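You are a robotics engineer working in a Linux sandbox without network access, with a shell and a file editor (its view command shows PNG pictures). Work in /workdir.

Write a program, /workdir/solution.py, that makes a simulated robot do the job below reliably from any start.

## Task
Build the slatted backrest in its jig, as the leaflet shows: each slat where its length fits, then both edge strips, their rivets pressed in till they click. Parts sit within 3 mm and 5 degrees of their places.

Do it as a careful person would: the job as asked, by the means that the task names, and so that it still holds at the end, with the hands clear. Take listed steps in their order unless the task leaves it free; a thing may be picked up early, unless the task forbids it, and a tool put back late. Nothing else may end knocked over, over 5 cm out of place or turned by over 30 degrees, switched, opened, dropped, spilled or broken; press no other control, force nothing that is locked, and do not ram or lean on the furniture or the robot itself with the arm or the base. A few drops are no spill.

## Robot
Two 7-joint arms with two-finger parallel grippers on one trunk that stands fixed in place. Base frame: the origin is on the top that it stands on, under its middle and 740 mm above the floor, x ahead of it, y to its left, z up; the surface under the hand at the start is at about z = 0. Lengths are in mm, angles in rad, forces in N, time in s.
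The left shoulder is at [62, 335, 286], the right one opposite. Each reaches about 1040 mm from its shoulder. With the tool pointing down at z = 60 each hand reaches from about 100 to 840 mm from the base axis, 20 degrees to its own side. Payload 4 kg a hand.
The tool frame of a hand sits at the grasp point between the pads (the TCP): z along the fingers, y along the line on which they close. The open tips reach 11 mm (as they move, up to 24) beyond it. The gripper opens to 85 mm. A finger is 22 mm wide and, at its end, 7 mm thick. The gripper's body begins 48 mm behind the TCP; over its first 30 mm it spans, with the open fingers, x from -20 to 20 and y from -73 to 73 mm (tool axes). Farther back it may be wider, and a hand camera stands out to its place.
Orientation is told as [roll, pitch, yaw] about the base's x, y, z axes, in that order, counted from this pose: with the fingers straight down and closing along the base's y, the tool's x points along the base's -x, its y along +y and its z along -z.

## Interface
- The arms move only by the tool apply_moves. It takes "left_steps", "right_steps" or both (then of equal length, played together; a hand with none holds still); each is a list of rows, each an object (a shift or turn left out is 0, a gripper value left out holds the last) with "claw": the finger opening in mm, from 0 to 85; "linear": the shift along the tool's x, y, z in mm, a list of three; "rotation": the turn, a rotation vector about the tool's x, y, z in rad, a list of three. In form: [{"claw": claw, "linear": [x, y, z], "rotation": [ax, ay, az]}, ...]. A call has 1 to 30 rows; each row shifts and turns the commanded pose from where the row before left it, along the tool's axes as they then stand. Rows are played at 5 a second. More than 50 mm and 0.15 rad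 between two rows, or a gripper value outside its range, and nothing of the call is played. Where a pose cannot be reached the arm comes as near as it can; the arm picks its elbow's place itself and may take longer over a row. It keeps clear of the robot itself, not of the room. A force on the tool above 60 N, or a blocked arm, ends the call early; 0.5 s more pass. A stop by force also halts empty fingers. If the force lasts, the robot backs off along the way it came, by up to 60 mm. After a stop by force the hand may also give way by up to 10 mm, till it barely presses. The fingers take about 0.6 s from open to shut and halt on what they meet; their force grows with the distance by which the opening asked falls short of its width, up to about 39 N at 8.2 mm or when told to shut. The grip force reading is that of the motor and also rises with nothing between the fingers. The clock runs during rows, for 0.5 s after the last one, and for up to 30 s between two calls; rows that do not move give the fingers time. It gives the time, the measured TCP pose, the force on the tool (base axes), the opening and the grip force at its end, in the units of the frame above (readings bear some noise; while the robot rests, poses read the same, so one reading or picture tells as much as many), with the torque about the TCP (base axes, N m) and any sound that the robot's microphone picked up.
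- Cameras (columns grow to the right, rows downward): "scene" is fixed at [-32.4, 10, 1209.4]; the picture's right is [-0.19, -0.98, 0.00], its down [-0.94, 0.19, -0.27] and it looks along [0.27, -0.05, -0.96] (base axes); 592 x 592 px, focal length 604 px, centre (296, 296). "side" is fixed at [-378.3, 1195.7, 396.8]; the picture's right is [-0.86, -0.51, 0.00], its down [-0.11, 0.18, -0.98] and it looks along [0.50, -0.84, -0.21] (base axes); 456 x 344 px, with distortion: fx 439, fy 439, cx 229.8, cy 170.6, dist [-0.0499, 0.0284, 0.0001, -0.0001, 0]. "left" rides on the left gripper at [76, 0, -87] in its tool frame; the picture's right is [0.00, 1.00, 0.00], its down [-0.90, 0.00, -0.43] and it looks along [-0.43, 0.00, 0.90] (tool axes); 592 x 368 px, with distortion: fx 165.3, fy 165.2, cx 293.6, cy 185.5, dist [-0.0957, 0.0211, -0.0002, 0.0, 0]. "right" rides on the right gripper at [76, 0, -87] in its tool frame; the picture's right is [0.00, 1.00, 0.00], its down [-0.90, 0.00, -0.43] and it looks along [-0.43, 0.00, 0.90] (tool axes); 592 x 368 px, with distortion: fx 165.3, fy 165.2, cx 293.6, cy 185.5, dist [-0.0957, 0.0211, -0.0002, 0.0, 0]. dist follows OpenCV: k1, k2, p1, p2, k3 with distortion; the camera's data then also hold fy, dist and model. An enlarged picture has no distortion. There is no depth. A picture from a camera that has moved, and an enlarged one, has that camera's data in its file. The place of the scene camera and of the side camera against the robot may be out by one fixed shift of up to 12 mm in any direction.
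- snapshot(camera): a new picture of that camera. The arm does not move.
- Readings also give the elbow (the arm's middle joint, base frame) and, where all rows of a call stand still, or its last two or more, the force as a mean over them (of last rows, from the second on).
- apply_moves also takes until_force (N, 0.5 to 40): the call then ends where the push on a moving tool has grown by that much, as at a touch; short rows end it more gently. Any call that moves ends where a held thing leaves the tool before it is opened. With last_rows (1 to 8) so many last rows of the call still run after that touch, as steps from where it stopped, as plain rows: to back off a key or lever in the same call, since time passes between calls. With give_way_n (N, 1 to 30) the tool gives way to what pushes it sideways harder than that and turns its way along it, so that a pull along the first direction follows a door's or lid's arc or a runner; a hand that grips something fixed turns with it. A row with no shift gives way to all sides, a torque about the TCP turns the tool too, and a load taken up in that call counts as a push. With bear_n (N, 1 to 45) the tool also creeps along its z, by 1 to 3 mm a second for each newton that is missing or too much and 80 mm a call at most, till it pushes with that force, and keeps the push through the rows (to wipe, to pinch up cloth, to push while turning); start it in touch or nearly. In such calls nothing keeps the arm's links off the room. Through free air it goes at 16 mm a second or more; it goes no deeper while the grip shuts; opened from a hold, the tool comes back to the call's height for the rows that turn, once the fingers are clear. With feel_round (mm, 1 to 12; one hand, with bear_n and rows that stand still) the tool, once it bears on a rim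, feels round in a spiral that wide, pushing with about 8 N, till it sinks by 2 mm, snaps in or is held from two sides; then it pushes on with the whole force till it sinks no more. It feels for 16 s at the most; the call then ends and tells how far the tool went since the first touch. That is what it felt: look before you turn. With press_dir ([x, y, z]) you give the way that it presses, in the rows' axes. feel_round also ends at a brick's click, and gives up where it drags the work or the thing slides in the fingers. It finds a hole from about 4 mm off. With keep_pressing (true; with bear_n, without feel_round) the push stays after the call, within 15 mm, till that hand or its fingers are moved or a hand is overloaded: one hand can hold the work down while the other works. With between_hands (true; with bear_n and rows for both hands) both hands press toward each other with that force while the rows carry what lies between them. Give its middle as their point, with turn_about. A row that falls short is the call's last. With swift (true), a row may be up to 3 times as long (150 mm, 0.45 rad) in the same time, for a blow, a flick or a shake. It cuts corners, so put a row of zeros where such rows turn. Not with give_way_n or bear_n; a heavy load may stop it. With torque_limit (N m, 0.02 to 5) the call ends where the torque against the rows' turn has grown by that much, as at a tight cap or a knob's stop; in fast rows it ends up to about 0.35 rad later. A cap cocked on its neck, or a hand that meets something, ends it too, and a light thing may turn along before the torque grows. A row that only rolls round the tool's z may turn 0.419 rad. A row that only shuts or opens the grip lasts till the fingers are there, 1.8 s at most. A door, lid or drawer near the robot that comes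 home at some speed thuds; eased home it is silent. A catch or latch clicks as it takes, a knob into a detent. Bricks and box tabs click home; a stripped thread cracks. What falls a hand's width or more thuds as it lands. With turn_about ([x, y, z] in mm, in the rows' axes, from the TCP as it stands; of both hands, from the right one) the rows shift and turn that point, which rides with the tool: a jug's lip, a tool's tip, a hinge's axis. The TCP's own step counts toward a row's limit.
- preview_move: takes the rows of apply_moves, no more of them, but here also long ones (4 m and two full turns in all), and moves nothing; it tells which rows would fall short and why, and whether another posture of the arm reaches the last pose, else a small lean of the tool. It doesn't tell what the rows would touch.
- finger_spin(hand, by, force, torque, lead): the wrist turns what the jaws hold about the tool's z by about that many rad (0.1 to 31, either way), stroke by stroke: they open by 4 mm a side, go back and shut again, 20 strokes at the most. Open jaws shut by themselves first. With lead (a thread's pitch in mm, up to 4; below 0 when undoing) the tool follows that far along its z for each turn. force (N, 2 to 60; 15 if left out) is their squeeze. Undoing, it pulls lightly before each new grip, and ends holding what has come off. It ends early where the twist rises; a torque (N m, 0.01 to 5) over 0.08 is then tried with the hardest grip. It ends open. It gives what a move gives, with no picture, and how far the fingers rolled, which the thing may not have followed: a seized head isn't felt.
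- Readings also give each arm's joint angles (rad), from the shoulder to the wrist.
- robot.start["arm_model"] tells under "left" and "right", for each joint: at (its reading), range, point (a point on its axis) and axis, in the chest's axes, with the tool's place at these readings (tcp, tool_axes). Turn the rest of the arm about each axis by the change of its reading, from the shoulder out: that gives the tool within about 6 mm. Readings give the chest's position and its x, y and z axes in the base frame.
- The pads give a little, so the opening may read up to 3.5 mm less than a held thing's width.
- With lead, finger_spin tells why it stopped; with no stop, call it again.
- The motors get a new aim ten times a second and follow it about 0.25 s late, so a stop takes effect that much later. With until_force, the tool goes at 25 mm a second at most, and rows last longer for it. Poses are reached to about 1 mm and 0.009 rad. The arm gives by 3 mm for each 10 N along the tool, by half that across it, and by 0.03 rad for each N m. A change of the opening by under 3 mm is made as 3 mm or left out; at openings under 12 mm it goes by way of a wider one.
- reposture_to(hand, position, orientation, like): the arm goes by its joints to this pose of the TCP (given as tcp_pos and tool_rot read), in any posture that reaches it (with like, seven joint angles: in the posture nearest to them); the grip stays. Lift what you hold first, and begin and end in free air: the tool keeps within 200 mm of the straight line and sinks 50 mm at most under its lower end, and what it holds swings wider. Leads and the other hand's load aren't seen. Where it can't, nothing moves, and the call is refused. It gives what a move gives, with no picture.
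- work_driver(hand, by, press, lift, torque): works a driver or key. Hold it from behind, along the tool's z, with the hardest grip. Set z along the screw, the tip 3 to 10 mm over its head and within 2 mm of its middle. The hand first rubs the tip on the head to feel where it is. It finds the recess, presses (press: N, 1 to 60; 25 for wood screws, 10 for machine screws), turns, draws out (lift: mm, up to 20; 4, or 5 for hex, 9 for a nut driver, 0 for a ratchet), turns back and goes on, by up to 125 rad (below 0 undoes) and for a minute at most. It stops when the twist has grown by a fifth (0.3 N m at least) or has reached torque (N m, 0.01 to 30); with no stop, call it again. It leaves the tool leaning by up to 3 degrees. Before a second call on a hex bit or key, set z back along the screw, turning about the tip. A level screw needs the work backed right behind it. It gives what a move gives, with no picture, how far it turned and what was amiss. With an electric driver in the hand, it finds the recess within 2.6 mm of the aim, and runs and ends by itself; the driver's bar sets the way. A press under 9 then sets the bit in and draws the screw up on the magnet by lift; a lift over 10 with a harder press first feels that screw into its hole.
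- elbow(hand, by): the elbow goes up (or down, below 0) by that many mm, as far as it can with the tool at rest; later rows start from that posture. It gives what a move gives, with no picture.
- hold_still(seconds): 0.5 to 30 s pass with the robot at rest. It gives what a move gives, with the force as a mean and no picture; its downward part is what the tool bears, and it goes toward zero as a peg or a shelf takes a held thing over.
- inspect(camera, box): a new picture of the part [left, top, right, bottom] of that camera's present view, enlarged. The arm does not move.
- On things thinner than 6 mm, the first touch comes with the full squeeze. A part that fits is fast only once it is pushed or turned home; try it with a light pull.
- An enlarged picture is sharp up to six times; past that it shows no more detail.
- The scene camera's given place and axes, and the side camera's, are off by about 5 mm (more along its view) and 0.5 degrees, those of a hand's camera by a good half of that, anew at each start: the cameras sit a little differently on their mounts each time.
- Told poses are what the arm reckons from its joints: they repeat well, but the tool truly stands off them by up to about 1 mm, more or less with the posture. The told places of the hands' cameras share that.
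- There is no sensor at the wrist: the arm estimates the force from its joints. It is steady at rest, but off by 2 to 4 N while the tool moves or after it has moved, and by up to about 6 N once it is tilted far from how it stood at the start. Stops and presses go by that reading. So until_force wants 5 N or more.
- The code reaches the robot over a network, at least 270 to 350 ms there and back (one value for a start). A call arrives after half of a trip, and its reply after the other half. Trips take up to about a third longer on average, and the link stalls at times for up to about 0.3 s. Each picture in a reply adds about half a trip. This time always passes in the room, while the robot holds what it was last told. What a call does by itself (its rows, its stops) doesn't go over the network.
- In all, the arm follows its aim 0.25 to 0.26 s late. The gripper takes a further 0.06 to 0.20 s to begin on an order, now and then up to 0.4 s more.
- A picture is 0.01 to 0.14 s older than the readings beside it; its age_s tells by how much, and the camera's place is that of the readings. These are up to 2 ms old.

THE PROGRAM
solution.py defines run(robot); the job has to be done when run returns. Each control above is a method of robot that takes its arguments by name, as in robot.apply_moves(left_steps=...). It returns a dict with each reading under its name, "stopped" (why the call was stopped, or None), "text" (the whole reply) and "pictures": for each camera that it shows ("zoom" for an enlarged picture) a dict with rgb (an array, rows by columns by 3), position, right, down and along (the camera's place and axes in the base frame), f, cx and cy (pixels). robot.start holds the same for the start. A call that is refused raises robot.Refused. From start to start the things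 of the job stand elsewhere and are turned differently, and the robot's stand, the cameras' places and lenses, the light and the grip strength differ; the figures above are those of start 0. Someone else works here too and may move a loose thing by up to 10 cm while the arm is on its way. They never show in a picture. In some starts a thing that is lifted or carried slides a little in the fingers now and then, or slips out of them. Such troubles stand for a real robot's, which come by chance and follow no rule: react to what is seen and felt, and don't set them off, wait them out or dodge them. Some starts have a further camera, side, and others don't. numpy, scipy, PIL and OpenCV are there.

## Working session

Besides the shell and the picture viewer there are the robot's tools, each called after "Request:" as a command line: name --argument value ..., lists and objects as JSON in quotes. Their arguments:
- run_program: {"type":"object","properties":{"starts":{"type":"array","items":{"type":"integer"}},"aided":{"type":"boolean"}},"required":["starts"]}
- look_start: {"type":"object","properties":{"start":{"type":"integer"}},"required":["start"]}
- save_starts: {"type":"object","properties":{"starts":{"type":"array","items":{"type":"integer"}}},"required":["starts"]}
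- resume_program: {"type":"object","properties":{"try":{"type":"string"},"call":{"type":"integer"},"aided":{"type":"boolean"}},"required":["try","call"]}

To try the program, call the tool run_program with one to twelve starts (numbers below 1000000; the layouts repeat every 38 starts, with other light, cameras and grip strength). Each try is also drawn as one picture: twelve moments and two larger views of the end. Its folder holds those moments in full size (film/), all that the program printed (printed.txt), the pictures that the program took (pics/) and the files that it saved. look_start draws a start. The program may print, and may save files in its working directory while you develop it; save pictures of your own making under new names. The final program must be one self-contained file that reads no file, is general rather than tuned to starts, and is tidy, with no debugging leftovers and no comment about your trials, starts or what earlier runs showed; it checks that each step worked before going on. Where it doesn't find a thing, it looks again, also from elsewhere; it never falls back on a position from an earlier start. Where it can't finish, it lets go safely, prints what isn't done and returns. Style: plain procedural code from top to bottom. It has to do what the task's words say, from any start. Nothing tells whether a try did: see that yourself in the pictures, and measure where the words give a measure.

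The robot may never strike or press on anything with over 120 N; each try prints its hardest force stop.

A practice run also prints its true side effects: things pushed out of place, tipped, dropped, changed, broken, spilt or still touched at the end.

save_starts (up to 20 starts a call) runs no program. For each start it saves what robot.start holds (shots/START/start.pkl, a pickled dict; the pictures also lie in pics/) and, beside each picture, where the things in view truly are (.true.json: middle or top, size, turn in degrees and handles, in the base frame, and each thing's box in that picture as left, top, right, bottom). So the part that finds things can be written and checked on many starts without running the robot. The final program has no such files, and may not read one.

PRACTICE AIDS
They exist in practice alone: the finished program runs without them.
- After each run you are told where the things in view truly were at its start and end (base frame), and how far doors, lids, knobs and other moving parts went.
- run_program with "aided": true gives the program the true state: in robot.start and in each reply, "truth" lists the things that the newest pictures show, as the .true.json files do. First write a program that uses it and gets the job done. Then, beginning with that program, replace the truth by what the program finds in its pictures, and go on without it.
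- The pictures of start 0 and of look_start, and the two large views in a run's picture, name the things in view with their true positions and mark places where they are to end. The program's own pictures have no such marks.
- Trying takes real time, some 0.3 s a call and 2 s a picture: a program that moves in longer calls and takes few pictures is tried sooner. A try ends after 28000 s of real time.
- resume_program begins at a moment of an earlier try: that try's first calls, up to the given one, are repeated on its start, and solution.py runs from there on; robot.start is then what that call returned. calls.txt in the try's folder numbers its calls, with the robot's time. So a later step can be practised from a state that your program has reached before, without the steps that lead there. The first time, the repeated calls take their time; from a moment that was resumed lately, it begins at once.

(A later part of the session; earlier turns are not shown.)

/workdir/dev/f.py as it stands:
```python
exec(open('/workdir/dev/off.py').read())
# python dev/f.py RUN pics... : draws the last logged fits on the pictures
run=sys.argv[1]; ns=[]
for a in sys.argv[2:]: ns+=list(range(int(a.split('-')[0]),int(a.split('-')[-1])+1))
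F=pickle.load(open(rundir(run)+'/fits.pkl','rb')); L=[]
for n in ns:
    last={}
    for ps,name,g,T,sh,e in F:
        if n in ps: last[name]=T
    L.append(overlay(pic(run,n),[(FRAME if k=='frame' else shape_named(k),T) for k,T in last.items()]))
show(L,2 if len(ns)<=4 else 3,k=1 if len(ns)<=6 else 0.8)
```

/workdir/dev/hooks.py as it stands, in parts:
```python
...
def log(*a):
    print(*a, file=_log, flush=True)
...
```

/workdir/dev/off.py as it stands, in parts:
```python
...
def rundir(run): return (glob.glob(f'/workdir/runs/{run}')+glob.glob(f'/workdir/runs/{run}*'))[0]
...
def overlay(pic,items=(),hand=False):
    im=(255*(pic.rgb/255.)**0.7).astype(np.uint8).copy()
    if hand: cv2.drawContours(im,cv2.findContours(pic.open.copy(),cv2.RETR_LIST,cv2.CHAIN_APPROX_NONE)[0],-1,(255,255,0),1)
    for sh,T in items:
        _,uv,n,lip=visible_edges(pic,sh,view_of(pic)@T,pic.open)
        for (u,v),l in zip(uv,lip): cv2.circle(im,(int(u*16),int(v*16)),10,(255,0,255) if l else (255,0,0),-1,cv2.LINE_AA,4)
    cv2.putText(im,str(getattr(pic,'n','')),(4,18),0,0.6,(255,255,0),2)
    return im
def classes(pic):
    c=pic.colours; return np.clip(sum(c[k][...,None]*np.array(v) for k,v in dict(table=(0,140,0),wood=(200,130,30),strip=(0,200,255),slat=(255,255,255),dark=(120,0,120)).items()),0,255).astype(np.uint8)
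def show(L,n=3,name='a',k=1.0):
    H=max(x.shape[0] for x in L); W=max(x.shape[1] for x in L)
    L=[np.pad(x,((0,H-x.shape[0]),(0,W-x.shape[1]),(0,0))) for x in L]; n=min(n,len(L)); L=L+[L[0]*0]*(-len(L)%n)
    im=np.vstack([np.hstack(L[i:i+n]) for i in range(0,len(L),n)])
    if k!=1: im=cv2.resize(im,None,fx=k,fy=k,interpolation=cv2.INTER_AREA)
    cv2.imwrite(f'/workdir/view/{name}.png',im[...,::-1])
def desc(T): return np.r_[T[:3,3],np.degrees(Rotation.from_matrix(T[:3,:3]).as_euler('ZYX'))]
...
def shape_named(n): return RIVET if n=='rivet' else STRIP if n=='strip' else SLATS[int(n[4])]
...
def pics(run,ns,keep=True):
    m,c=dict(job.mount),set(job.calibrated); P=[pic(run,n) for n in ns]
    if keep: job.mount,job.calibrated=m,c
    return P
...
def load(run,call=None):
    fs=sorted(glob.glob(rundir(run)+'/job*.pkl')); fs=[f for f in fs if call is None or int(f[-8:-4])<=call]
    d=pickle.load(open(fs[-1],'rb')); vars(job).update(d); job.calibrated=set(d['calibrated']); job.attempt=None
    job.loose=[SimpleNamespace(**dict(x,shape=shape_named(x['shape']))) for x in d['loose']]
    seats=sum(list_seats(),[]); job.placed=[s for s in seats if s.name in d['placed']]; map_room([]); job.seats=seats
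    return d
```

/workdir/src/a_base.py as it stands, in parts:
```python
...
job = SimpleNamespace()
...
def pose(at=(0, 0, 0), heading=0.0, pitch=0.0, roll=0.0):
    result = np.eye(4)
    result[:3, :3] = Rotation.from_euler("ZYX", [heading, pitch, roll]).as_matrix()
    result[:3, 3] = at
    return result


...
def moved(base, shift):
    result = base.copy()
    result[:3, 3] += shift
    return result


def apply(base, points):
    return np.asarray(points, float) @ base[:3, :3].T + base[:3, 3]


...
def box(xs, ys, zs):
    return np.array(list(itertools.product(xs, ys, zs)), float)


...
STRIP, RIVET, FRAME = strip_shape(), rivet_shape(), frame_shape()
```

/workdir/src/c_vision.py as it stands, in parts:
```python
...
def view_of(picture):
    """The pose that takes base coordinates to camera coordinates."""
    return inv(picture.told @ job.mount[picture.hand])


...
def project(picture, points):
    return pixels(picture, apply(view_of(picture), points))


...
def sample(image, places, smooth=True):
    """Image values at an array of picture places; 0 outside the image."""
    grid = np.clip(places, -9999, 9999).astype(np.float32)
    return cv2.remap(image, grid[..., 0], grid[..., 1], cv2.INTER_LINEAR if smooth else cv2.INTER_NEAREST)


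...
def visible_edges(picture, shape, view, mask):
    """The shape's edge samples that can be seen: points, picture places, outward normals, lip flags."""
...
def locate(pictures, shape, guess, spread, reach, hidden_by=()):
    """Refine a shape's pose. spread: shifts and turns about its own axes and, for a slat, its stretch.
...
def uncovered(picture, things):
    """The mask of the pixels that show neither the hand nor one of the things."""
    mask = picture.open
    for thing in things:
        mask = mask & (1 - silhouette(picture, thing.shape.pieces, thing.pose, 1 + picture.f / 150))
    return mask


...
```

View /workdir/view/a.png

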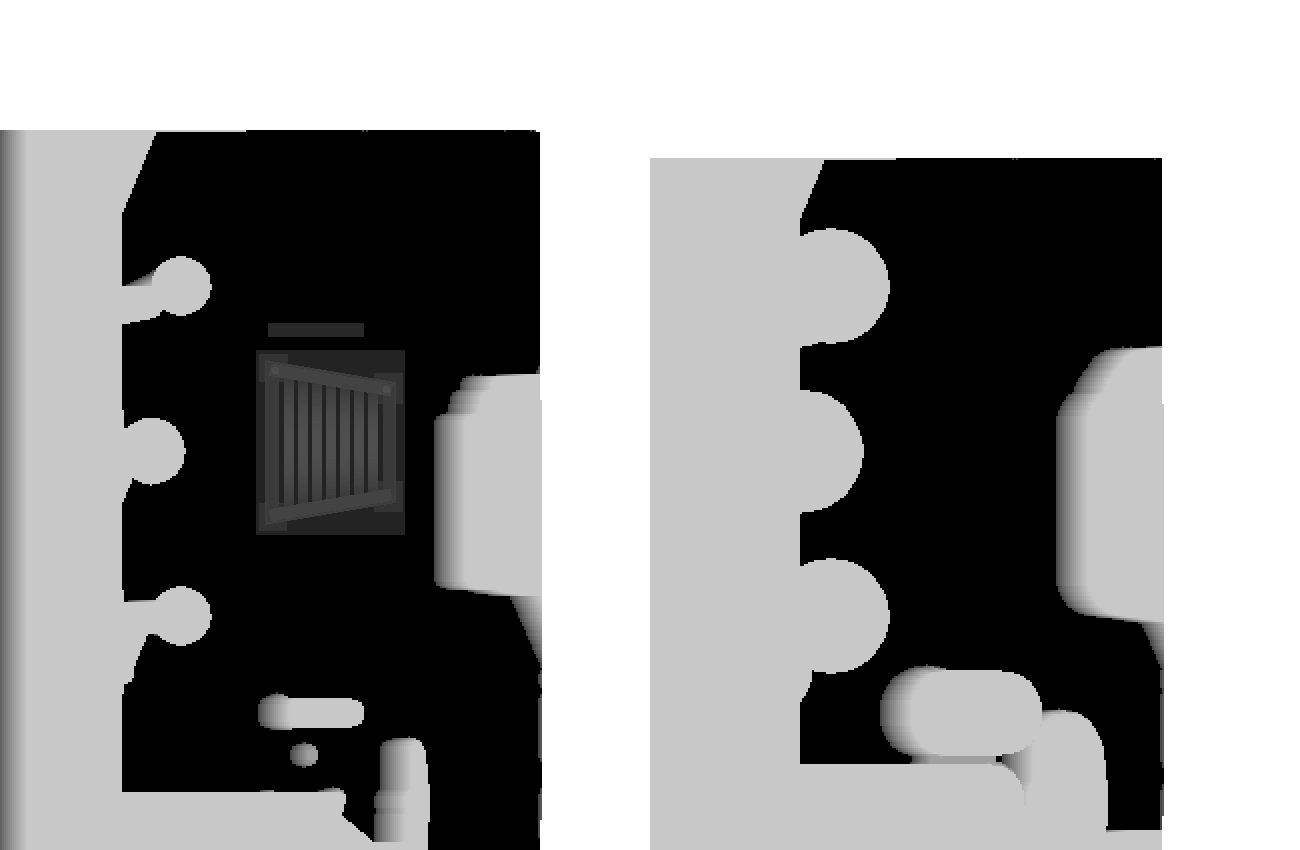

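```bash
cd /workdir && sed -n '105,240p' runs/021_start0/log.txt | grep -v '  part \|^ look\|reply' | cut -c1-150 | awk '{if ($1=="fit") {n=split($0,a," "); s=$0; sub(/moved.*\]/,"",s); print s} else print}' | head -120
```

```text
== slat 4 pic 50 call 137 t 256.7
    fit slat3 pics [50, 51] [371.09 210.05   0.71   0.28   0.11  -0.2 ]  1.00/1.00
took slat3 left cost 0.2/0.2 [382.85 209.88  45.19   0.34   0.   180.  ] open 33 width 20.0 38.4 t 279.6
    fit slat3 pics [52, 53] [360.89 -15.79  38.47  89.9    0.23  -0.71]  0.98/1.00
    fit frame pics [52, 53] [361.88 -14.23  24.67  -0.12  -0.05  -0.06]  0.79/0.00
   misfit [ 1.58 21.68] [-1.58  0.97 21.3   0.02  0.17 -0.66]
    fit slat3 pics [54, 55] [361.76 -14.68  27.14  89.87  -0.     0.04]  0.98/1.00
    fit frame pics [54, 55] [362.05 -14.59  24.14  -0.04  -0.     0.04]  0.69/0.00
   misfit [ 0.51 10.59] [-0.09  0.3  10.5  -0.09  0.04  0.05]
   touch True [362.4  -2.   61.9] [ 0.9 -1.3  1.2]
    fit slat3 pics [56, 57] [362.2  -14.08  16.97  89.89   0.17   0.04]  1.00/1.00
    fit frame pics [56, 57] [359.93 -13.75  23.88  -0.1    0.01   0.01]  0.73/0.00
   misfit [2.31 1.01] [-0.32 -2.27  0.59 -0.02  0.19  0.03]
    fit slat3 pics [58, 59] [361.76 -14.02  27.43  89.93   0.16   0.23]  0.98/1.00
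    fit frame pics [58, 59] [361.83 -14.67  24.76  -0.09  -0.03  -0.15]  0.77/0.00
   misfit [ 1.02 10.21] [ 0.64  0.98 10.18  0.02  0.01  0.26]
    fit slat3 pics [60, 61] [362.35 -14.7   28.34  89.89   0.12  -0.32]  1.00/1.00
    fit frame pics [60, 61] [361.87 -14.21  24.18  -0.05  -0.     0.03]  0.71/0.00
   misfit [ 0.56 12.  ] [-0.48  0.42 11.66 -0.06  0.15 -0.32]
   touch True [362.5  -2.6  62.1] [ 1.1 -0.5  1.3]
    fit slat3 pics [62, 63] [362.22 -14.25  17.03  89.88   0.23   0.1 ]  0.97/1.00
    fit frame pics [62, 63] [361.31 -17.13  23.73  -0.17   0.01  -0.  ]  0.19/0.00
   misfit [2.88 1.31] [ 2.88 -0.91  0.8   0.04  0.23  0.08]
    fit slat3 pics [64, 65] [362.23 -14.57  27.5   89.91   0.14   0.27]  1.00/1.00
    fit frame pics [64, 65] [361.68 -14.12  23.5   -0.06   0.01   0.  ]  0.82/0.00
   misfit [ 1.35 11.82] [-1.35 -0.55 11.49 -0.02  0.14  0.26]
    fit slat3 pics [66, 67] [361.4  -12.84  26.33  89.88   0.13  -0.32]  0.98/1.00
    fit frame pics [66, 67] [361.86 -14.44  24.81  -0.07  -0.02  -0.15]  0.79/0.00
   misfit [0.7  9.06] [ 0.7   0.46  9.02 -0.05 -0.02 -0.3 ]
    fit slat3 pics [68, 69] [361.66 -13.63  27.73  89.89  -0.     0.26]  0.99/1.00
    fit frame pics [68, 69] [361.94 -14.52  24.9   -0.08  -0.02  -0.15]  0.79/0.00
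   misfit [ 0.34 10.67] [-0.02  0.27 10.32 -0.03 -0.15  0.28]
   touch True [362.3  -2.2  62. ] [ 0.8 -1.7  0.4]
    fit slat3 pics [70, 71] [361.89 -13.86  17.03  89.85   0.18  -0.09]  0.99/1.00
    fit frame pics [70, 71] [361.33 -17.1   23.75  -0.15   0.01   0.  ]  0.18/0.00
   misfit [3.24 1.18] [ 3.24 -0.56  0.78 -0.    0.18 -0.1 ]
    fit slat3 pics [72, 73] [361.78 -13.7   27.07  89.87  -0.1   -0.13]  0.99/1.00
    fit frame pics [72, 73] [361.87 -14.47  24.78  -0.06  -0.01  -0.13]  0.79/0.00
   misfit [ 0.96 10.3 ] [ 0.77 -0.81  9.79 -0.07 -0.23 -0.12]
    fit slat3 pics [74, 75] [360.33 -14.28  27.82  89.85   0.03  -0.19]  0.98/1.00
    fit frame pics [74, 75] [361.73 -14.44  24.77  -0.12  -0.03  -0.16]  0.78/0.00
   misfit [ 0.57 10.83] [ 0.15  0.5  10.55 -0.03 -0.12 -0.15]
   touch True [361.   -2.3  62.1] [ 0.6 -0.6  0.7]
    fit slat3 pics [76, 77] [360.95 -14.7   16.79  89.84   0.13  -0.22]  0.99/1.00
    fit frame pics [76, 77] [360.53 -13.78  23.28  -0.23   0.02  -0.06]  0.98/0.00
   misfit [0.9  1.17] [-0.9  -0.43  1.01  0.07  0.07 -0.24]
    fit slat3 pics [78, 79] [361.57 -14.47  16.94  89.82   0.09  -0.12]  0.99/1.00
    fit frame pics [78, 79] [361.63 -14.37  24.8   -0.15  -0.05  -0.1 ]  0.80/0.00
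   misfit [0.13 0.38] [-0.08  0.07 -0.36 -0.03 -0.01 -0.07]
== slat 5 pic 80 call 212 t 349.5
    fit slat4 pics [80, 81] [357.1  360.85   0.75 179.87  -0.14   0.09]  1.00/1.00
took slat4 left cost 0.2/0.2 [368.55 360.4   45.18  -0.06   0.   180.  ] open 33 width 20.0 38.1 t 369.9
  plan left [array([333., -28., 109., -90.,   0., 180.]), array([333., -28.,  84., -90.,   0., 180.])] 0.2
!! travel Setback: the part slipped out of the fingers pic 82 t 371.9
!!!! slat 5 the part slipped out of the fingers pic 82 t 371.9
== slat 5 pic 82 call 224 t 371.9
    fit slat4 pics [84, 85] [369.6  335.27   0.86 169.87  -0.15   0.08]  0.98/1.00
took slat4 left cost 0.2/0.2 [380.73 333.25  45.18 -10.1    0.   180.  ] open 33 width 20.0 38.9 t 393.6
  plan left [array([333., -28., 109., -90.,   0., 180.]), array([333., -28.,  84., -90.,   0., 180.])] 0.2
    fit slat4 pics [86, 87] [332.99 -15.21  39.44  90.1    0.01   0.31]  0.99/1.00
    fit frame pics [86, 87] [362.47 -14.89  23.41  -0.15  -0.06  -0.02]  0.74/0.00
   misfit [ 2.05 23.58] [-0.4   1.45 23.56  0.25 -0.01  0.37]
    fit slat4 pics [88, 89] [334.56 -14.83  26.08  89.61   0.12  -0.31]  1.00/1.00
    fit frame pics [88, 89] [360.2  -15.36  23.74  -0.07  -0.01   0.  ]  0.44/0.00
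   misfit [ 3.1  10.13] [ 0.5  -2.36  9.84 -0.32  0.13 -0.3 ]
    fit slat4 pics [90, 91] [332.35 -15.42  26.43  89.92  -0.06   0.02]  0.98/1.00
    fit frame pics [90, 91] [361.28 -15.15  23.71  -0.12  -0.02  -0.  ]  0.54/0.00
   misfit [ 1.   10.37] [-0.33  0.92 10.23  0.03 -0.06  0.04]
    fit slat4 pics [92, 93] [333.43 -14.58  27.32  89.92   0.07   0.02]  0.99/1.00
    fit frame pics [92, 93] [361.81 -15.01  23.65  -0.12  -0.02  -0.01]  0.58/0.00
   misfit [ 0.47 11.33] [ 0.36  0.38 11.18  0.04  0.07  0.04]
   touch True [332.7 -28.3  68.3] [ 1.4 -1.2 -0.2]
    fit slat4 pics [94, 95] [333.64 -15.26  23.95  90.06  -0.49  -0.08]  1.00/1.00
    fit frame pics [94, 95] [360.77 -15.59  23.83  -0.12  -0.01  -0.  ]  0.53/0.00
   misfit [1.3  8.76] [ 0.27 -0.87  7.62  0.18 -0.49 -0.07]
    fit slat4 pics [96, 97] [333.68 -14.97  34.01  90.08   0.16   0.04]  0.99/1.00
    fit frame pics [96, 97] [361.73 -15.35  23.69  -0.18  -0.01  -0.06]  0.62/0.00
   misfit [ 1.55 18.05] [ 0.28  0.94 17.83  0.26  0.1   0.05]
    fit slat4 pics [98, 99] [334.14 -15.24  27.23  90.05   0.01   0.14]  0.97/1.00
    fit frame pics [98, 99] [361.89 -15.4   23.71  -0.11  -0.01  -0.  ]  0.57/0.00
   misfit [ 1.01 11.03] [ 0.11  0.65 11.02  0.15  0.    0.14]
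    fit slat4 pics [100, 101] [334.91 -15.34  26.4   90.02  -0.02   0.12]  0.99/1.00
    fit frame pics [100, 101] [361.76 -15.5   23.76  -0.18  -0.01  -0.02]  0.63/0.00
   misfit [ 0.72 10.24] [ 0.07 -0.25 10.14  0.2  -0.04  0.13]
   touch True [334.3 -28.7  67.1] [-1.1  0.   0.2]
    fit slat4 pics [102, 103] [335.33 -16.16  22.81  90.16   0.73   0.08]  1.00/1.00
    fit frame pics [102, 103] [360.91 -15.69  23.78  -0.03  -0.02   0.01]  0.58/0.00
   misfit [2.85 8.25] [-0.48 -2.42  6.54  0.19  0.73  0.11]
    fit slat4 pics [104, 105] [335.11 -14.68  33.    89.68   0.25  -0.11]  0.99/1.00
    fit frame pics [104, 105] [362.27 -15.21  23.73  -0.09  -0.09  -0.01]  0.77/0.00
   misfit [ 1.4  17.37] [-0.41 -0.86 16.81 -0.23  0.24 -0.03]
    fit slat4 pics [106, 107] [334.81 -14.27  26.71  89.69   0.26  -0.21]  1.00/1.00
    fit frame pics [106, 107] [361.66 -15.39  23.69  -0.17  -0.02  -0.02]  0.57/0.00
   misfit [ 1.46 11.08] [ 0.14 -1.14 10.52 -0.14  0.24 -0.19]
    fit slat4 pics [108, 109] [333.77 -14.27  27.38  89.66   0.12  -0.15]  0.98/1.00
    fit frame pics [108, 109] [362.23 -15.46  23.51  -0.13  -0.04  -0.02]  0.55/0.00
   misfit [ 0.93 11.6 ] [ 0.22  0.45 11.39 -0.21  0.09 -0.11]
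   touch True [333.5 -27.7  64.1] [ 0.7 -1.5  0.1]
    fit slat4 pics [110, 111] [334.76 -14.26  20.64  89.8   -1.08  -0.57]  0.97/1.00
    fit frame pics [110, 111] [362.29 -15.37  23.9   -0.14  -0.02  -0.01]  1.00/0.00
   misfit [1.06 6.79] [ 1.04 -0.47  4.25 -0.06 -1.09 -0.55]
    fit slat4 pics [112, 113] [334.58 -13.76  31.44  89.81  -1.12  -0.76]  0.99/1.00
    fit frame pics [112, 113] [362.22 -15.21  23.69  -0.09  -0.06  -0.  ]  0.83/0.00
   misfit [ 1.49 17.89] [ 1.4  -1.26 15.28 -0.1  -1.12 -0.7 ]
    fit slat4 pics [114, 115] [332.93 -14.68  25.42  89.76  -0.25  -0.08]  1.00/1.00
    fit frame pics [114, 115] [361.88 -15.16  23.72  -0.15  -0.02   0.  ]  0.65/0.00
   misfit [0.4 9.8] [ 0.4   0.05  9.21 -0.09 -0.25 -0.06]
   touch True [332.3 -27.9  61.7] [ 2.1 -0.4  1.9]
    fit slat4 pics [116, 117] [332.97 -15.18  17.51  89.77  -0.37   0.03]  0.99/1.00
    fit frame pics [116, 117] [361.19 -15.41  23.72  -0.23  -0.03   0.01]  1.00/0.00
   misfit [0.23 2.15] [ 0.12  0.22  1.3  -0.   -0.36  0.06]
    fit slat4 pics [118, 119] [333.35 -15.19  17.    89.81  -0.14   0.07]  0.98/1.00
    fit frame pics [118, 119] [361.38 -15.44  23.58  -0.16  -0.06  -0.02]  0.69/0.00
   misfit [0.18 1.32] [ 0.18  0.04  0.95 -0.02 -0.16  0.13]
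```

```bash
cd /workdir && python dev/f.py 021_start0 56 57 62 63 88 89
```

```text
(no output)
```

View /workdir/view/a.png

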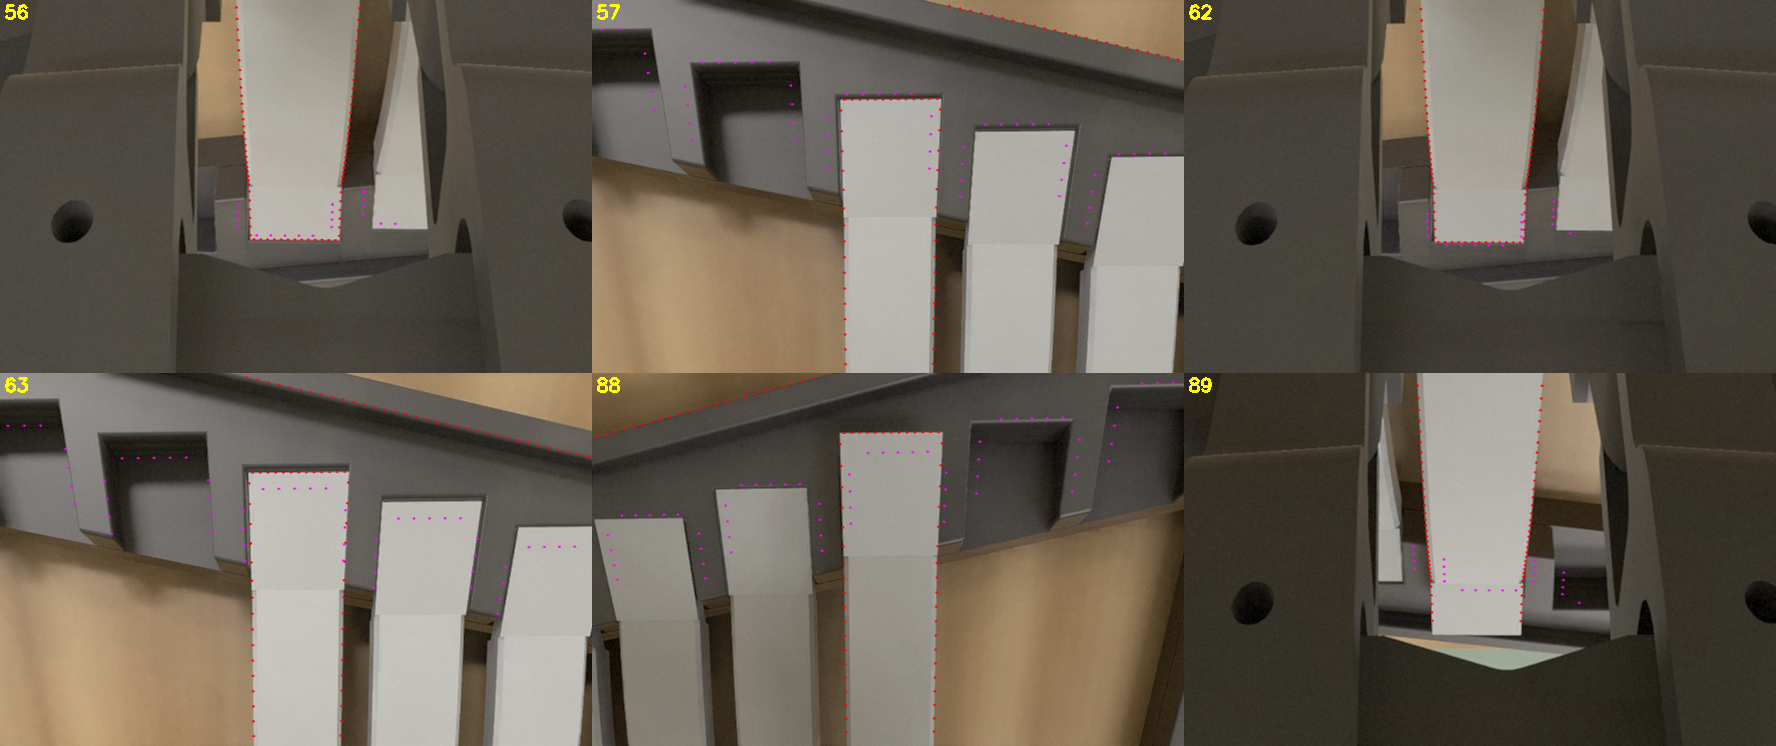

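```bash
cd /workdir && cat > dev/t6.py <<'EOF'
exec(open('/workdir/dev/off.py').read())
import time
def light_slopes(picture, scale):
    light = cv2.GaussianBlur(np.log(picture.rgb.mean(2) + 4), (0, 0), 0.3 * scale)
    slopes = np.dstack(np.gradient(light)[::-1]) * scale
    return (slopes / (norm(slopes, axis=2, keepdims=True) + 0.08)).astype(np.float32)
def scores(picture,shape,where,shifts,mask):
    points,places,normals,lip=visible_edges(picture,shape,view_of(picture)@where,mask)
    if len(points)<3: return 0
    points=apply(where,points)
    scale=picture.f/np.median(apply(view_of(picture),points)[:,2])
    s=(sample(light_slopes(picture,scale),project(picture,points+shifts[:,None]))*normals).sum(2)
    return np.where(lip,np.maximum(-s,0.3*s),abs(s)).sum(1)
G=box(np.arange(-4.5,4.6,0.25),np.arange(-4.5,4.6,0.25),[0])
def fit_frame(P,hidden):
    sc=sum(scores(p,FRAME,job.frame,G,uncovered(p,hidden)) for p in P)
    return locate(P,FRAME,moved(job.frame,G[sc.argmax()]),(1,1,0.5,0.002,0.002,0.005),1.2,hidden),sc
if __name__=='__main__':
  for run in sys.argv[1:]:
    F=pickle.load(open(rundir(run)+'/fits.pkl','rb')); calls=sorted(int(f[-8:-4]) for f in glob.glob(rundir(run)+'/job*.pkl'))
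    ns={c:pickle.load(open(f'{rundir(run)}/job{c:04d}.pkl','rb'))['n'] for c in calls}; cur=None; out=[]
    for k,(ps,name,g,T,sh,e) in enumerate(F):
        if name=='frame' and len(ps)==2 and ps[0]<190:
            c=max(c for c in calls if ns[c]<=ps[0])
            if c!=cur:
                if out: 
                    o=np.array(out); print(run,cur,P[0].hand,len(o),'old',o[:,:3].mean(0),o[:,:2].std(0),'| new',o[:,3:6].mean(0),o[:,3:5].std(0),'minshare',o[:,5].min().round(2))
                load(run,c); cur=c; out=[]
            P=pics(run,ps); bar=SimpleNamespace(shape=shape_named(F[k-1][1]),pose=F[k-1][3])
            f,sc=fit_frame(P,job.placed+[bar]); out.append([*T[:2,3],sh,*f.pose[:2,3],f.share])
EOF
time python dev/t6.py 021_start0 021_start2 021_start14
```

```text
021_start0 36 right 4 old [360.01 -15.19   0.91] [0.14 0.07] | new [360.   -15.15   0.87] [0.15 0.08] minshare 0.77
021_start0 65 left 5 old [361.51 -14.47   0.87] [0.21 0.12] | new [361.57 -14.37   0.78] [0.16 0.14] minshare 0.72
021_start0 94 right 5 old [361.07 -16.1    0.95] [0.1  0.15] | new [361.12 -12.2    0.19] [0.1 0.1] minshare 0.15
021_start0 137 left 14 old [361.53 -14.7    0.7 ] [0.58 1.02] | new [361.8  -17.13   0.38] [0.19 1.19] minshare 0.27
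021_start0 224 left 17 old [361.64 -15.33   0.66] [0.6 0.2] | new [362.28 -12.81   0.57] [0.43 1.69] minshare 0.27
021_start0 324 right 8 old [360.03 -16.29   0.95] [0.18 0.14] | new [360.01 -16.29   0.95] [0.18 0.14] minshare 0.92
021_start0 379 right 4 old [360.09 -15.08   0.9 ] [0.49 0.12] | new [360.06 -14.99   0.9 ] [0.52 0.21] minshare 0.86
021_start0 409 right 4 old [361.05 -14.98   1.  ] [0.1  0.15] | new [357.4  -12.22   0.  ] [0.11 0.61] minshare 0.0
021_start0 452 left 6 old [362.36 -14.39   0.96] [0.14 0.18] | new [358.76 -18.     0.  ] [0.13 0.73] minshare 0.0
021_start2 35 right 4 old [360.35 -16.74   0.91] [0.46 0.1 ] | new [360.34 -16.74   0.91] [0.46 0.1 ] minshare 0.88
021_start2 77 right 11 old [360.17 -16.39   0.98] [0.39 0.23] | new [360.05 -16.35   1.  ] [0.52 0.2 ] minshare 0.98
021_start2 145 right 4 old [360.22 -16.31   1.  ] [0.11 0.15] | new [360.37 -12.41   0.16] [0.1  0.15] minshare 0.15
021_start14 36 right 6 old [360.7  -15.57   0.92] [0.1  0.14] | new [360.7  -15.58   0.92] [0.1  0.14] minshare 0.9
021_start14 71 left 4 old [361.35 -14.51   0.91] [0.23 0.16] | new [361.34 -14.5    0.91] [0.23 0.16] minshare 0.88
021_start14 99 right 4 old [361.11 -15.53   0.94] [0.09 0.14] | new [361.15 -15.54   0.94] [0.1  0.14] minshare 0.9
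021_start14 127 right 13 old [361.21 -15.39   0.92] [0.09 0.18] | new [361.34 -15.41   0.92] [0.11 0.18] minshare 0.89
021_start14 201 left 6 old [361.4  -13.44   0.95] [0.18 0.2 ] | new [361.56 -13.5    0.91] [0.29 0.23] minshare 0.86
021_start14 241 right 5 old [361.93 -14.68   0.97] [0.06 0.1 ] | new [361.95 -12.37   0.53] [0.04 1.91] minshare 0.17
021_start14 289 left 6 old [361.39 -13.54   0.98] [0.11 0.19] | new [361.41 -13.53   0.98] [0.11 0.2 ] minshare 0.95
021_start14 345 right 4 old [361.32 -14.74   1.  ] [0.09 0.1 ] | new [357.69 -11.27   0.  ] [0.07 0.5 ] minshare 0.0
021_start14 381 left 19 old [360.74 -13.42   0.97] [0.15 0.15] | new [364.06 -12.58   0.61] [0.7  0.77] minshare 0.0
real	0m14.876s
user	0m14.812s
sys	0m0.312s
```

```bash
cd /workdir && cat > dev/t7.py <<'EOF'
__name__='x'
exec(open('/workdir/dev/t6.py').read())
L=[]
for run,c,ps in (('021_start0',137,[56,57]),('021_start0',137,[62,63]),('021_start0',224,[88,89]),('021_start0',224,[94,95])):
    load(run,c); F=pickle.load(open(rundir(run)+'/fits.pkl','rb')); k=[i for i,f in enumerate(F) if f[0]==ps and f[1]=='frame'][0]
    P=pics(run,ps); bar=SimpleNamespace(shape=shape_named(F[k-1][1]),pose=F[k-1][3]); hid=job.placed+[bar]
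    print(desc(job.frame)); R=[]
    for s in box(np.arange(-3.6,3.7,1.2),np.arange(-3.6,3.7,1.2),[0]):
        f=locate(P,FRAME,moved(job.frame,s),(1,1,0.5,0.002,0.002,0.005),1.2,hid); R.append((f.share,s,f.pose))
    R.sort(key=lambda r:-r[0])
    for r in R[:6]: print(ps,round(r[0],2),r[1],desc(r[2]))
    p=P[1] if ps[0]<80 else P[0]
    im=overlay(p,[(FRAME,R[0][2])]); im[uncovered(p,hid)==0]//=2
    L+= [im,classes(p)]
show(L,4,k=0.75)
EOF
python dev/t7.py
```

```text
[360.55 -16.01  23.76   0.03   0.     0.  ]
[56, 57] 0.98 [2.4 2.4 0. ] [361.95 -13.74  23.82  -0.13   0.03   0.  ]
[56, 57] 0.94 [1.2 2.4 0. ] [361.24 -13.46  23.18  -0.23   0.04  -0.08]
[56, 57] 0.74 [-2.4  2.4  0. ] [359.14 -13.89  24.25  -0.05  -0.02   0.06]
[56, 57] 0.74 [2.4 1.2 0. ] [362.78 -14.34  23.85   0.25   0.01   0.02]
[56, 57] 0.73 [-1.2  2.4  0. ] [359.77 -13.75  23.9   -0.09  -0.     0.02]
[56, 57] 0.73 [-0.   2.4  0. ] [360.05 -13.69  23.75  -0.11   0.02  -0.  ]
[360.55 -16.01  23.76   0.03   0.     0.  ]
[62, 63] 1.0 [2.4 2.4 0. ] [361.47 -13.32  23.43  -0.2    0.05  -0.04]
[62, 63] 0.94 [1.2 2.4 0. ] [361.13 -13.23  23.23  -0.23   0.04  -0.07]
[62, 63] 0.74 [-2.4  2.4  0. ] [359.4  -13.57  24.08  -0.08  -0.02   0.04]
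[62, 63] 0.74 [-1.2  2.4  0. ] [359.47 -13.57  24.06  -0.07  -0.     0.04]
[62, 63] 0.73 [-0.   2.4  0. ] [360.02 -13.44  23.76  -0.11   0.02   0.  ]
[62, 63] 0.68 [2.4 1.2 0. ] [362.94 -14.24  23.88   0.39  -0.02   0.01]
[360.55 -16.01  23.76   0.03   0.     0.  ]
[88, 89] 0.9 [1.2 1.2 0. ] [362.47 -14.7   24.21  -0.08  -0.08  -0.02]
[88, 89] 0.9 [2.4 1.2 0. ] [362.51 -14.63  24.32  -0.07  -0.08  -0.03]
[88, 89] 0.64 [-0.   1.2  0. ] [362.05 -14.99  23.86  -0.22  -0.02  -0.02]
[88, 89] 0.62 [-1.2  1.2  0. ] [360.31 -15.17  23.85  -0.38  -0.05  -0.02]
[88, 89] 0.59 [3.6 1.2 0. ] [364.35 -14.75  23.56   0.07  -0.01   0.03]
[88, 89] 0.45 [3.6 2.4 0. ] [364.57 -14.36  23.81  -0.01  -0.01  -0.  ]
[360.55 -16.01  23.76   0.03   0.     0.  ]
[94, 95] 0.94 [ 1.2 -0.   0. ] [362.36 -15.37  23.66  -0.06  -0.09  -0.01]
[94, 95] 0.94 [ 2.4 -0.   0. ] [362.45 -15.15  23.96  -0.03  -0.07  -0.05]
[94, 95] 0.94 [2.4 1.2 0. ] [362.5  -15.05  24.22  -0.03  -0.07  -0.02]
[94, 95] 0.92 [1.2 1.2 0. ] [362.46 -15.11  24.12  -0.03  -0.08  -0.02]
[94, 95] 0.6 [3.6 1.2 0. ] [364.2  -15.08  23.68   0.07   0.02   0.01]
[94, 95] 0.57 [-0.   1.2  0. ] [361.25 -15.39  24.01  -0.28  -0.02  -0.03]
```

View /workdir/view/a.png

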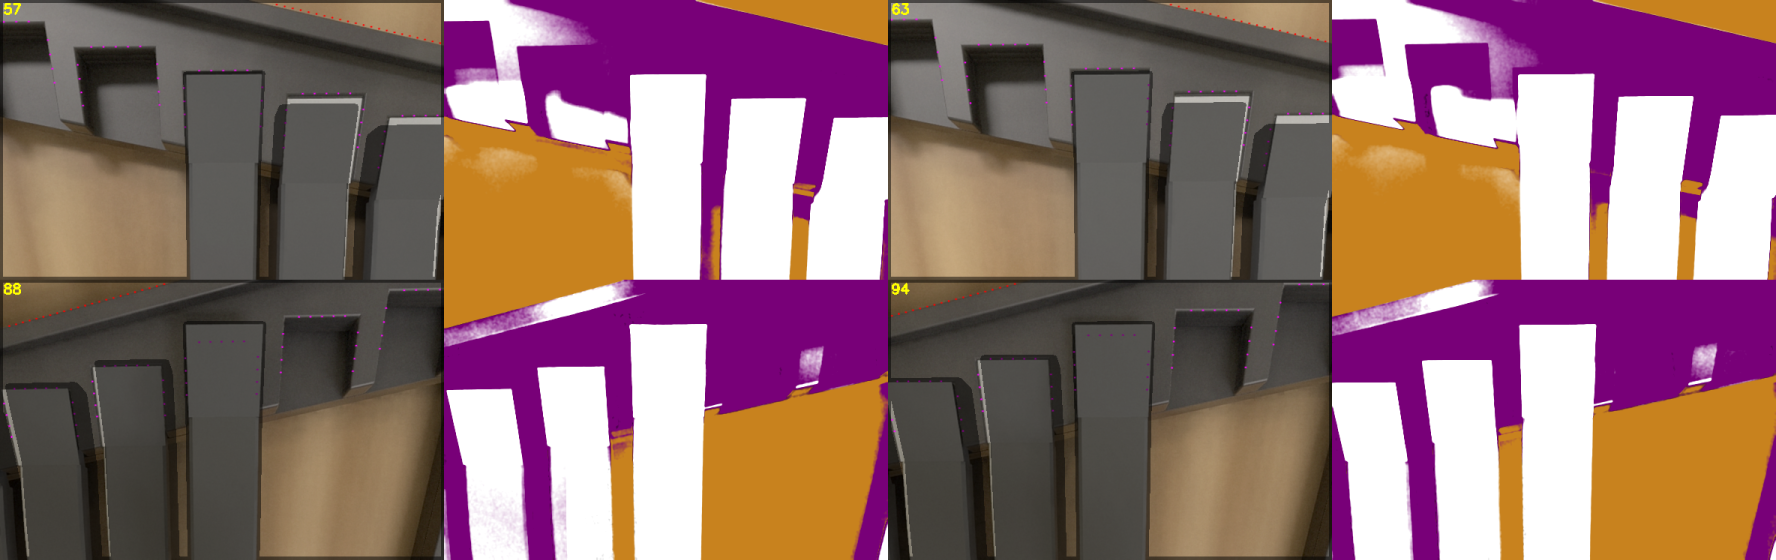

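```bash
cd /workdir && for r in 021_start0 021_start2 021_start14; do echo $r; awk '/== slat 1/{exit} /calibrated/{n=0; delete a} /  part rivet/{a[n++]=$0} END{for(i=0;i<n;i++)print a[i]}' runs/$r/log.txt; grep -B3 'held thing left' runs/$r/log.txt | grep 'took\|left the' | cut -c1-130; done; grep -h '^ look' runs/021_start0/log.txt | sed -n '19,30p' | cut -c1-90
```

```text
021_start0
  part rivet [ 310.7  -215.56   11.58   67.78    0.      0.  ] 0.49 0.0
  part rivet [ 263.37 -269.54   14.58   94.47    0.      0.  ] 0.35 0.0
  part rivet [ 226.04 -234.38    6.95  165.7     0.      0.  ] 0.49 0.0
  part rivet [ 150.21 -258.22    6.95    0.07    0.      0.  ] 0.5 0.0
  part rivet [ 608.44 -142.26    6.95   75.77    0.      0.  ] 0.19 0.0
  part rivet [587.84 -96.82   6.95  89.48   0.     0.  ] 0.09 0.0
took slat4 left cost 0.2/0.2 [368.55 360.4   45.18  -0.06   0.   180.  ] open 33 width 20.0 38.1 t 369.9
   reply 371.9 ['stopped (left hand): the held thing left the tool; the commanded pose is now the measured one']
took strip left cost 0.2/0.2 [430.69 428.59  26.76  12.14   0.   180.  ] open 37 width 23.6 38.4 t 653.2
   reply 660.1 ['stopped (left hand): the held thing left the tool; the commanded pose is now the measured one']
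021_start2
  part rivet [ 311.11 -225.01   18.74   74.21    0.      0.  ] 0.48 0.0
  part rivet [172.58 -18.99   6.95 151.7    0.     0.  ] 0.5 0.0
  part rivet [ 155.52 -209.05    6.95  152.05    0.      0.  ] 0.5 0.0
  part rivet [128.48 -88.31   6.95 157.18   0.     0.  ] 0.5 0.0
  part rivet [  2.38 396.93   6.95 107.57   0.     0.  ] 0.19 0.0
   reply 160.4 ['stopped in row 3 (right hand): the held thing left the tool; the commanded pose is now the measured one']
021_start14
  part rivet [ 392.63 -486.61    6.95   71.05    0.      0.  ] 0.5 0.0
  part rivet [ 396.7  -206.94   11.93   21.79    0.      0.  ] 0.5 0.0
  part rivet [ 196.79 -157.69   11.93    5.48    0.      0.  ] 0.49 0.0
  part rivet [129.75 -70.88   6.95 155.91   0.     0.  ] 0.5 0.0
  part rivet [  8.2  387.28   6.95 141.21   0.     0.  ] 0.09 0.0
  part rivet [664.92 173.09   6.95  37.66   0.     0.  ] 0.1 0.0
took slat6 left cost 0.2/0.2 [474.02 274.13  45.17   0.39   0.   180.  ] open 33 width 20.0 41.8 t 439.7
   reply 451.5 ['stopped (left hand): the held thing left the tool; the commanded pose is now the measured one']
   reply 519.6 ['stopped in row 3 (right hand): the held thing left the tool; the commanded pose is now the measured one']
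   reply 843.7 ['stopped in row 3 (left hand): the held thing left the tool; the commanded pose is now the measured one']
   reply 1631.5 ['stopped in row 8 (right hand): the held thing left the tool; the commanded pose is now the measured one']
 look right pic 190 [ 382.5  -244.1   109.5   157.71    0.11  179.71] [ 0.23  0.37  0.03  
 look right pic 191 [ 443.7  -183.3   109.8   157.71    0.   -180.  ] [ 0.34  0.5   0.03  
 look right pic 192 [ 366.5  -268.5   313.5   134.91   -0.23  179.83] [ 0.23  0.02 -0.04  
 look right pic 193 [ 185.8  -268.7   312.7   134.91    0.23 -179.89] [ 0.47 -0.42 -0.01  
 look right pic 194 [ 316.6  -318.2   117.4   134.91    0.29 -179.89] [ 0.04  0.23  0.01  
 look right pic 195 [ 377.4  -257.    117.2   134.91    0.11  179.89] [ 0.19  0.35  0.04  
 look right pic 197 [ 580.4  -205.7   109.2    67.53    0.    180.  ] [ 0.22  0.72  0.02  
 look right pic 198 [ 520.5  -144.9   110.6    67.53    0.    179.83] [ 0.38  0.65 -0.    
 look right pic 199 [ 559.   -160.4   109.4    67.53    0.    180.  ] [ 0.33  0.71 -0.    
 look right pic 200 [498.4  -99.2  110.1   67.47   0.   179.77] [ 0.48  0.65  0.    1.62 -
 look right pic 201 [ 330.1  -454.3   340.    -89.93    0.17  180.  ] [-0.31 -0.03 -0.13  
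 look right pic 202 [ 330.   -262.9   340.2   -89.93   -0.11 -179.89] [ 0.17 -0.07  0.06  
```

```bash
cd /workdir && cat > dev/t8.py <<'EOF'
exec(open('/workdir/dev/off.py').read())
run='021_start0'; load(run,530)
F=pickle.load(open(rundir(run)+'/fits.pkl','rb')); L=[]
for ps in ([190,191],[194,195]):
    P=pics(run,ps); fs=[f for f in F if f[0]==ps]
    for f in fs: print(ps,desc(f[2]),desc(f[3]),round(f[4],2))
    b=max(fs,key=lambda f:f[4]); L+=[overlay(p,[(RIVET,b[3])]) for p in P]+[classes(P[0])]
show(L,3)
EOF
python dev/t8.py
```

```text
[190, 191] [ 313.1  -206.32    7.5   160.     17.19    0.  ] [ 312.91 -206.76    6.86  158.13   13.96   -0.5 ] 0.55
[190, 191] [ 308.64 -217.93    7.53   60.    -20.05    0.  ] [ 307.89 -218.27    8.27   56.31  -14.93    1.11] 0.69
[190, 191] [ 310.97 -221.97    7.5    60.     17.19   -0.  ] [ 311.12 -222.28    7.24   60.47   16.64    0.14] 0.61
[190, 191] [ 315.98 -206.6     7.53  160.    -20.05    0.  ] [ 316.   -207.06    7.59  158.76  -19.07    0.41] 0.47
[190, 191] [ 316.14 -206.4     7.09 -100.     -2.86    0.  ] [ 316.21 -206.45    7.04  -99.25   -4.31   -0.05] 0.58
[190, 191] [ 314.38 -207.36    7.53   20.    -20.05    0.  ] [ 314.44 -207.51    7.44   20.78  -21.58   -0.28] 0.53
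[194, 195] [ 258.25 -271.73    7.5    80.     17.19    0.  ] [ 258.42 -272.09    8.22   81.75   12.3     0.44] 0.86
[194, 195] [ 262.74 -257.8     7.09  -90.     -2.86    0.  ] [ 262.76 -258.1     7.01  -89.73   -8.46   -0.03] 0.56
[194, 195] [ 258.3  -271.59    7.53   80.    -20.05    0.  ] [ 258.35 -272.      6.33   80.61  -18.3    -0.2 ] 0.76
[194, 195] [ 262.75 -257.93    7.5   -90.     17.19    0.  ] [ 262.88 -258.1     7.77  -89.8    14.6     0.06] 0.53
[194, 195] [ 258.24 -271.86    7.09   80.     -2.86    0.  ] [ 258.29 -272.25    6.57   80.57   -2.36   -0.03] 0.73
[194, 195] [ 265.28 -257.75    7.09 -100.     -2.86    0.  ] [ 265.32 -258.12    7.46  -99.32   -2.21   -0.03] 0.53
```

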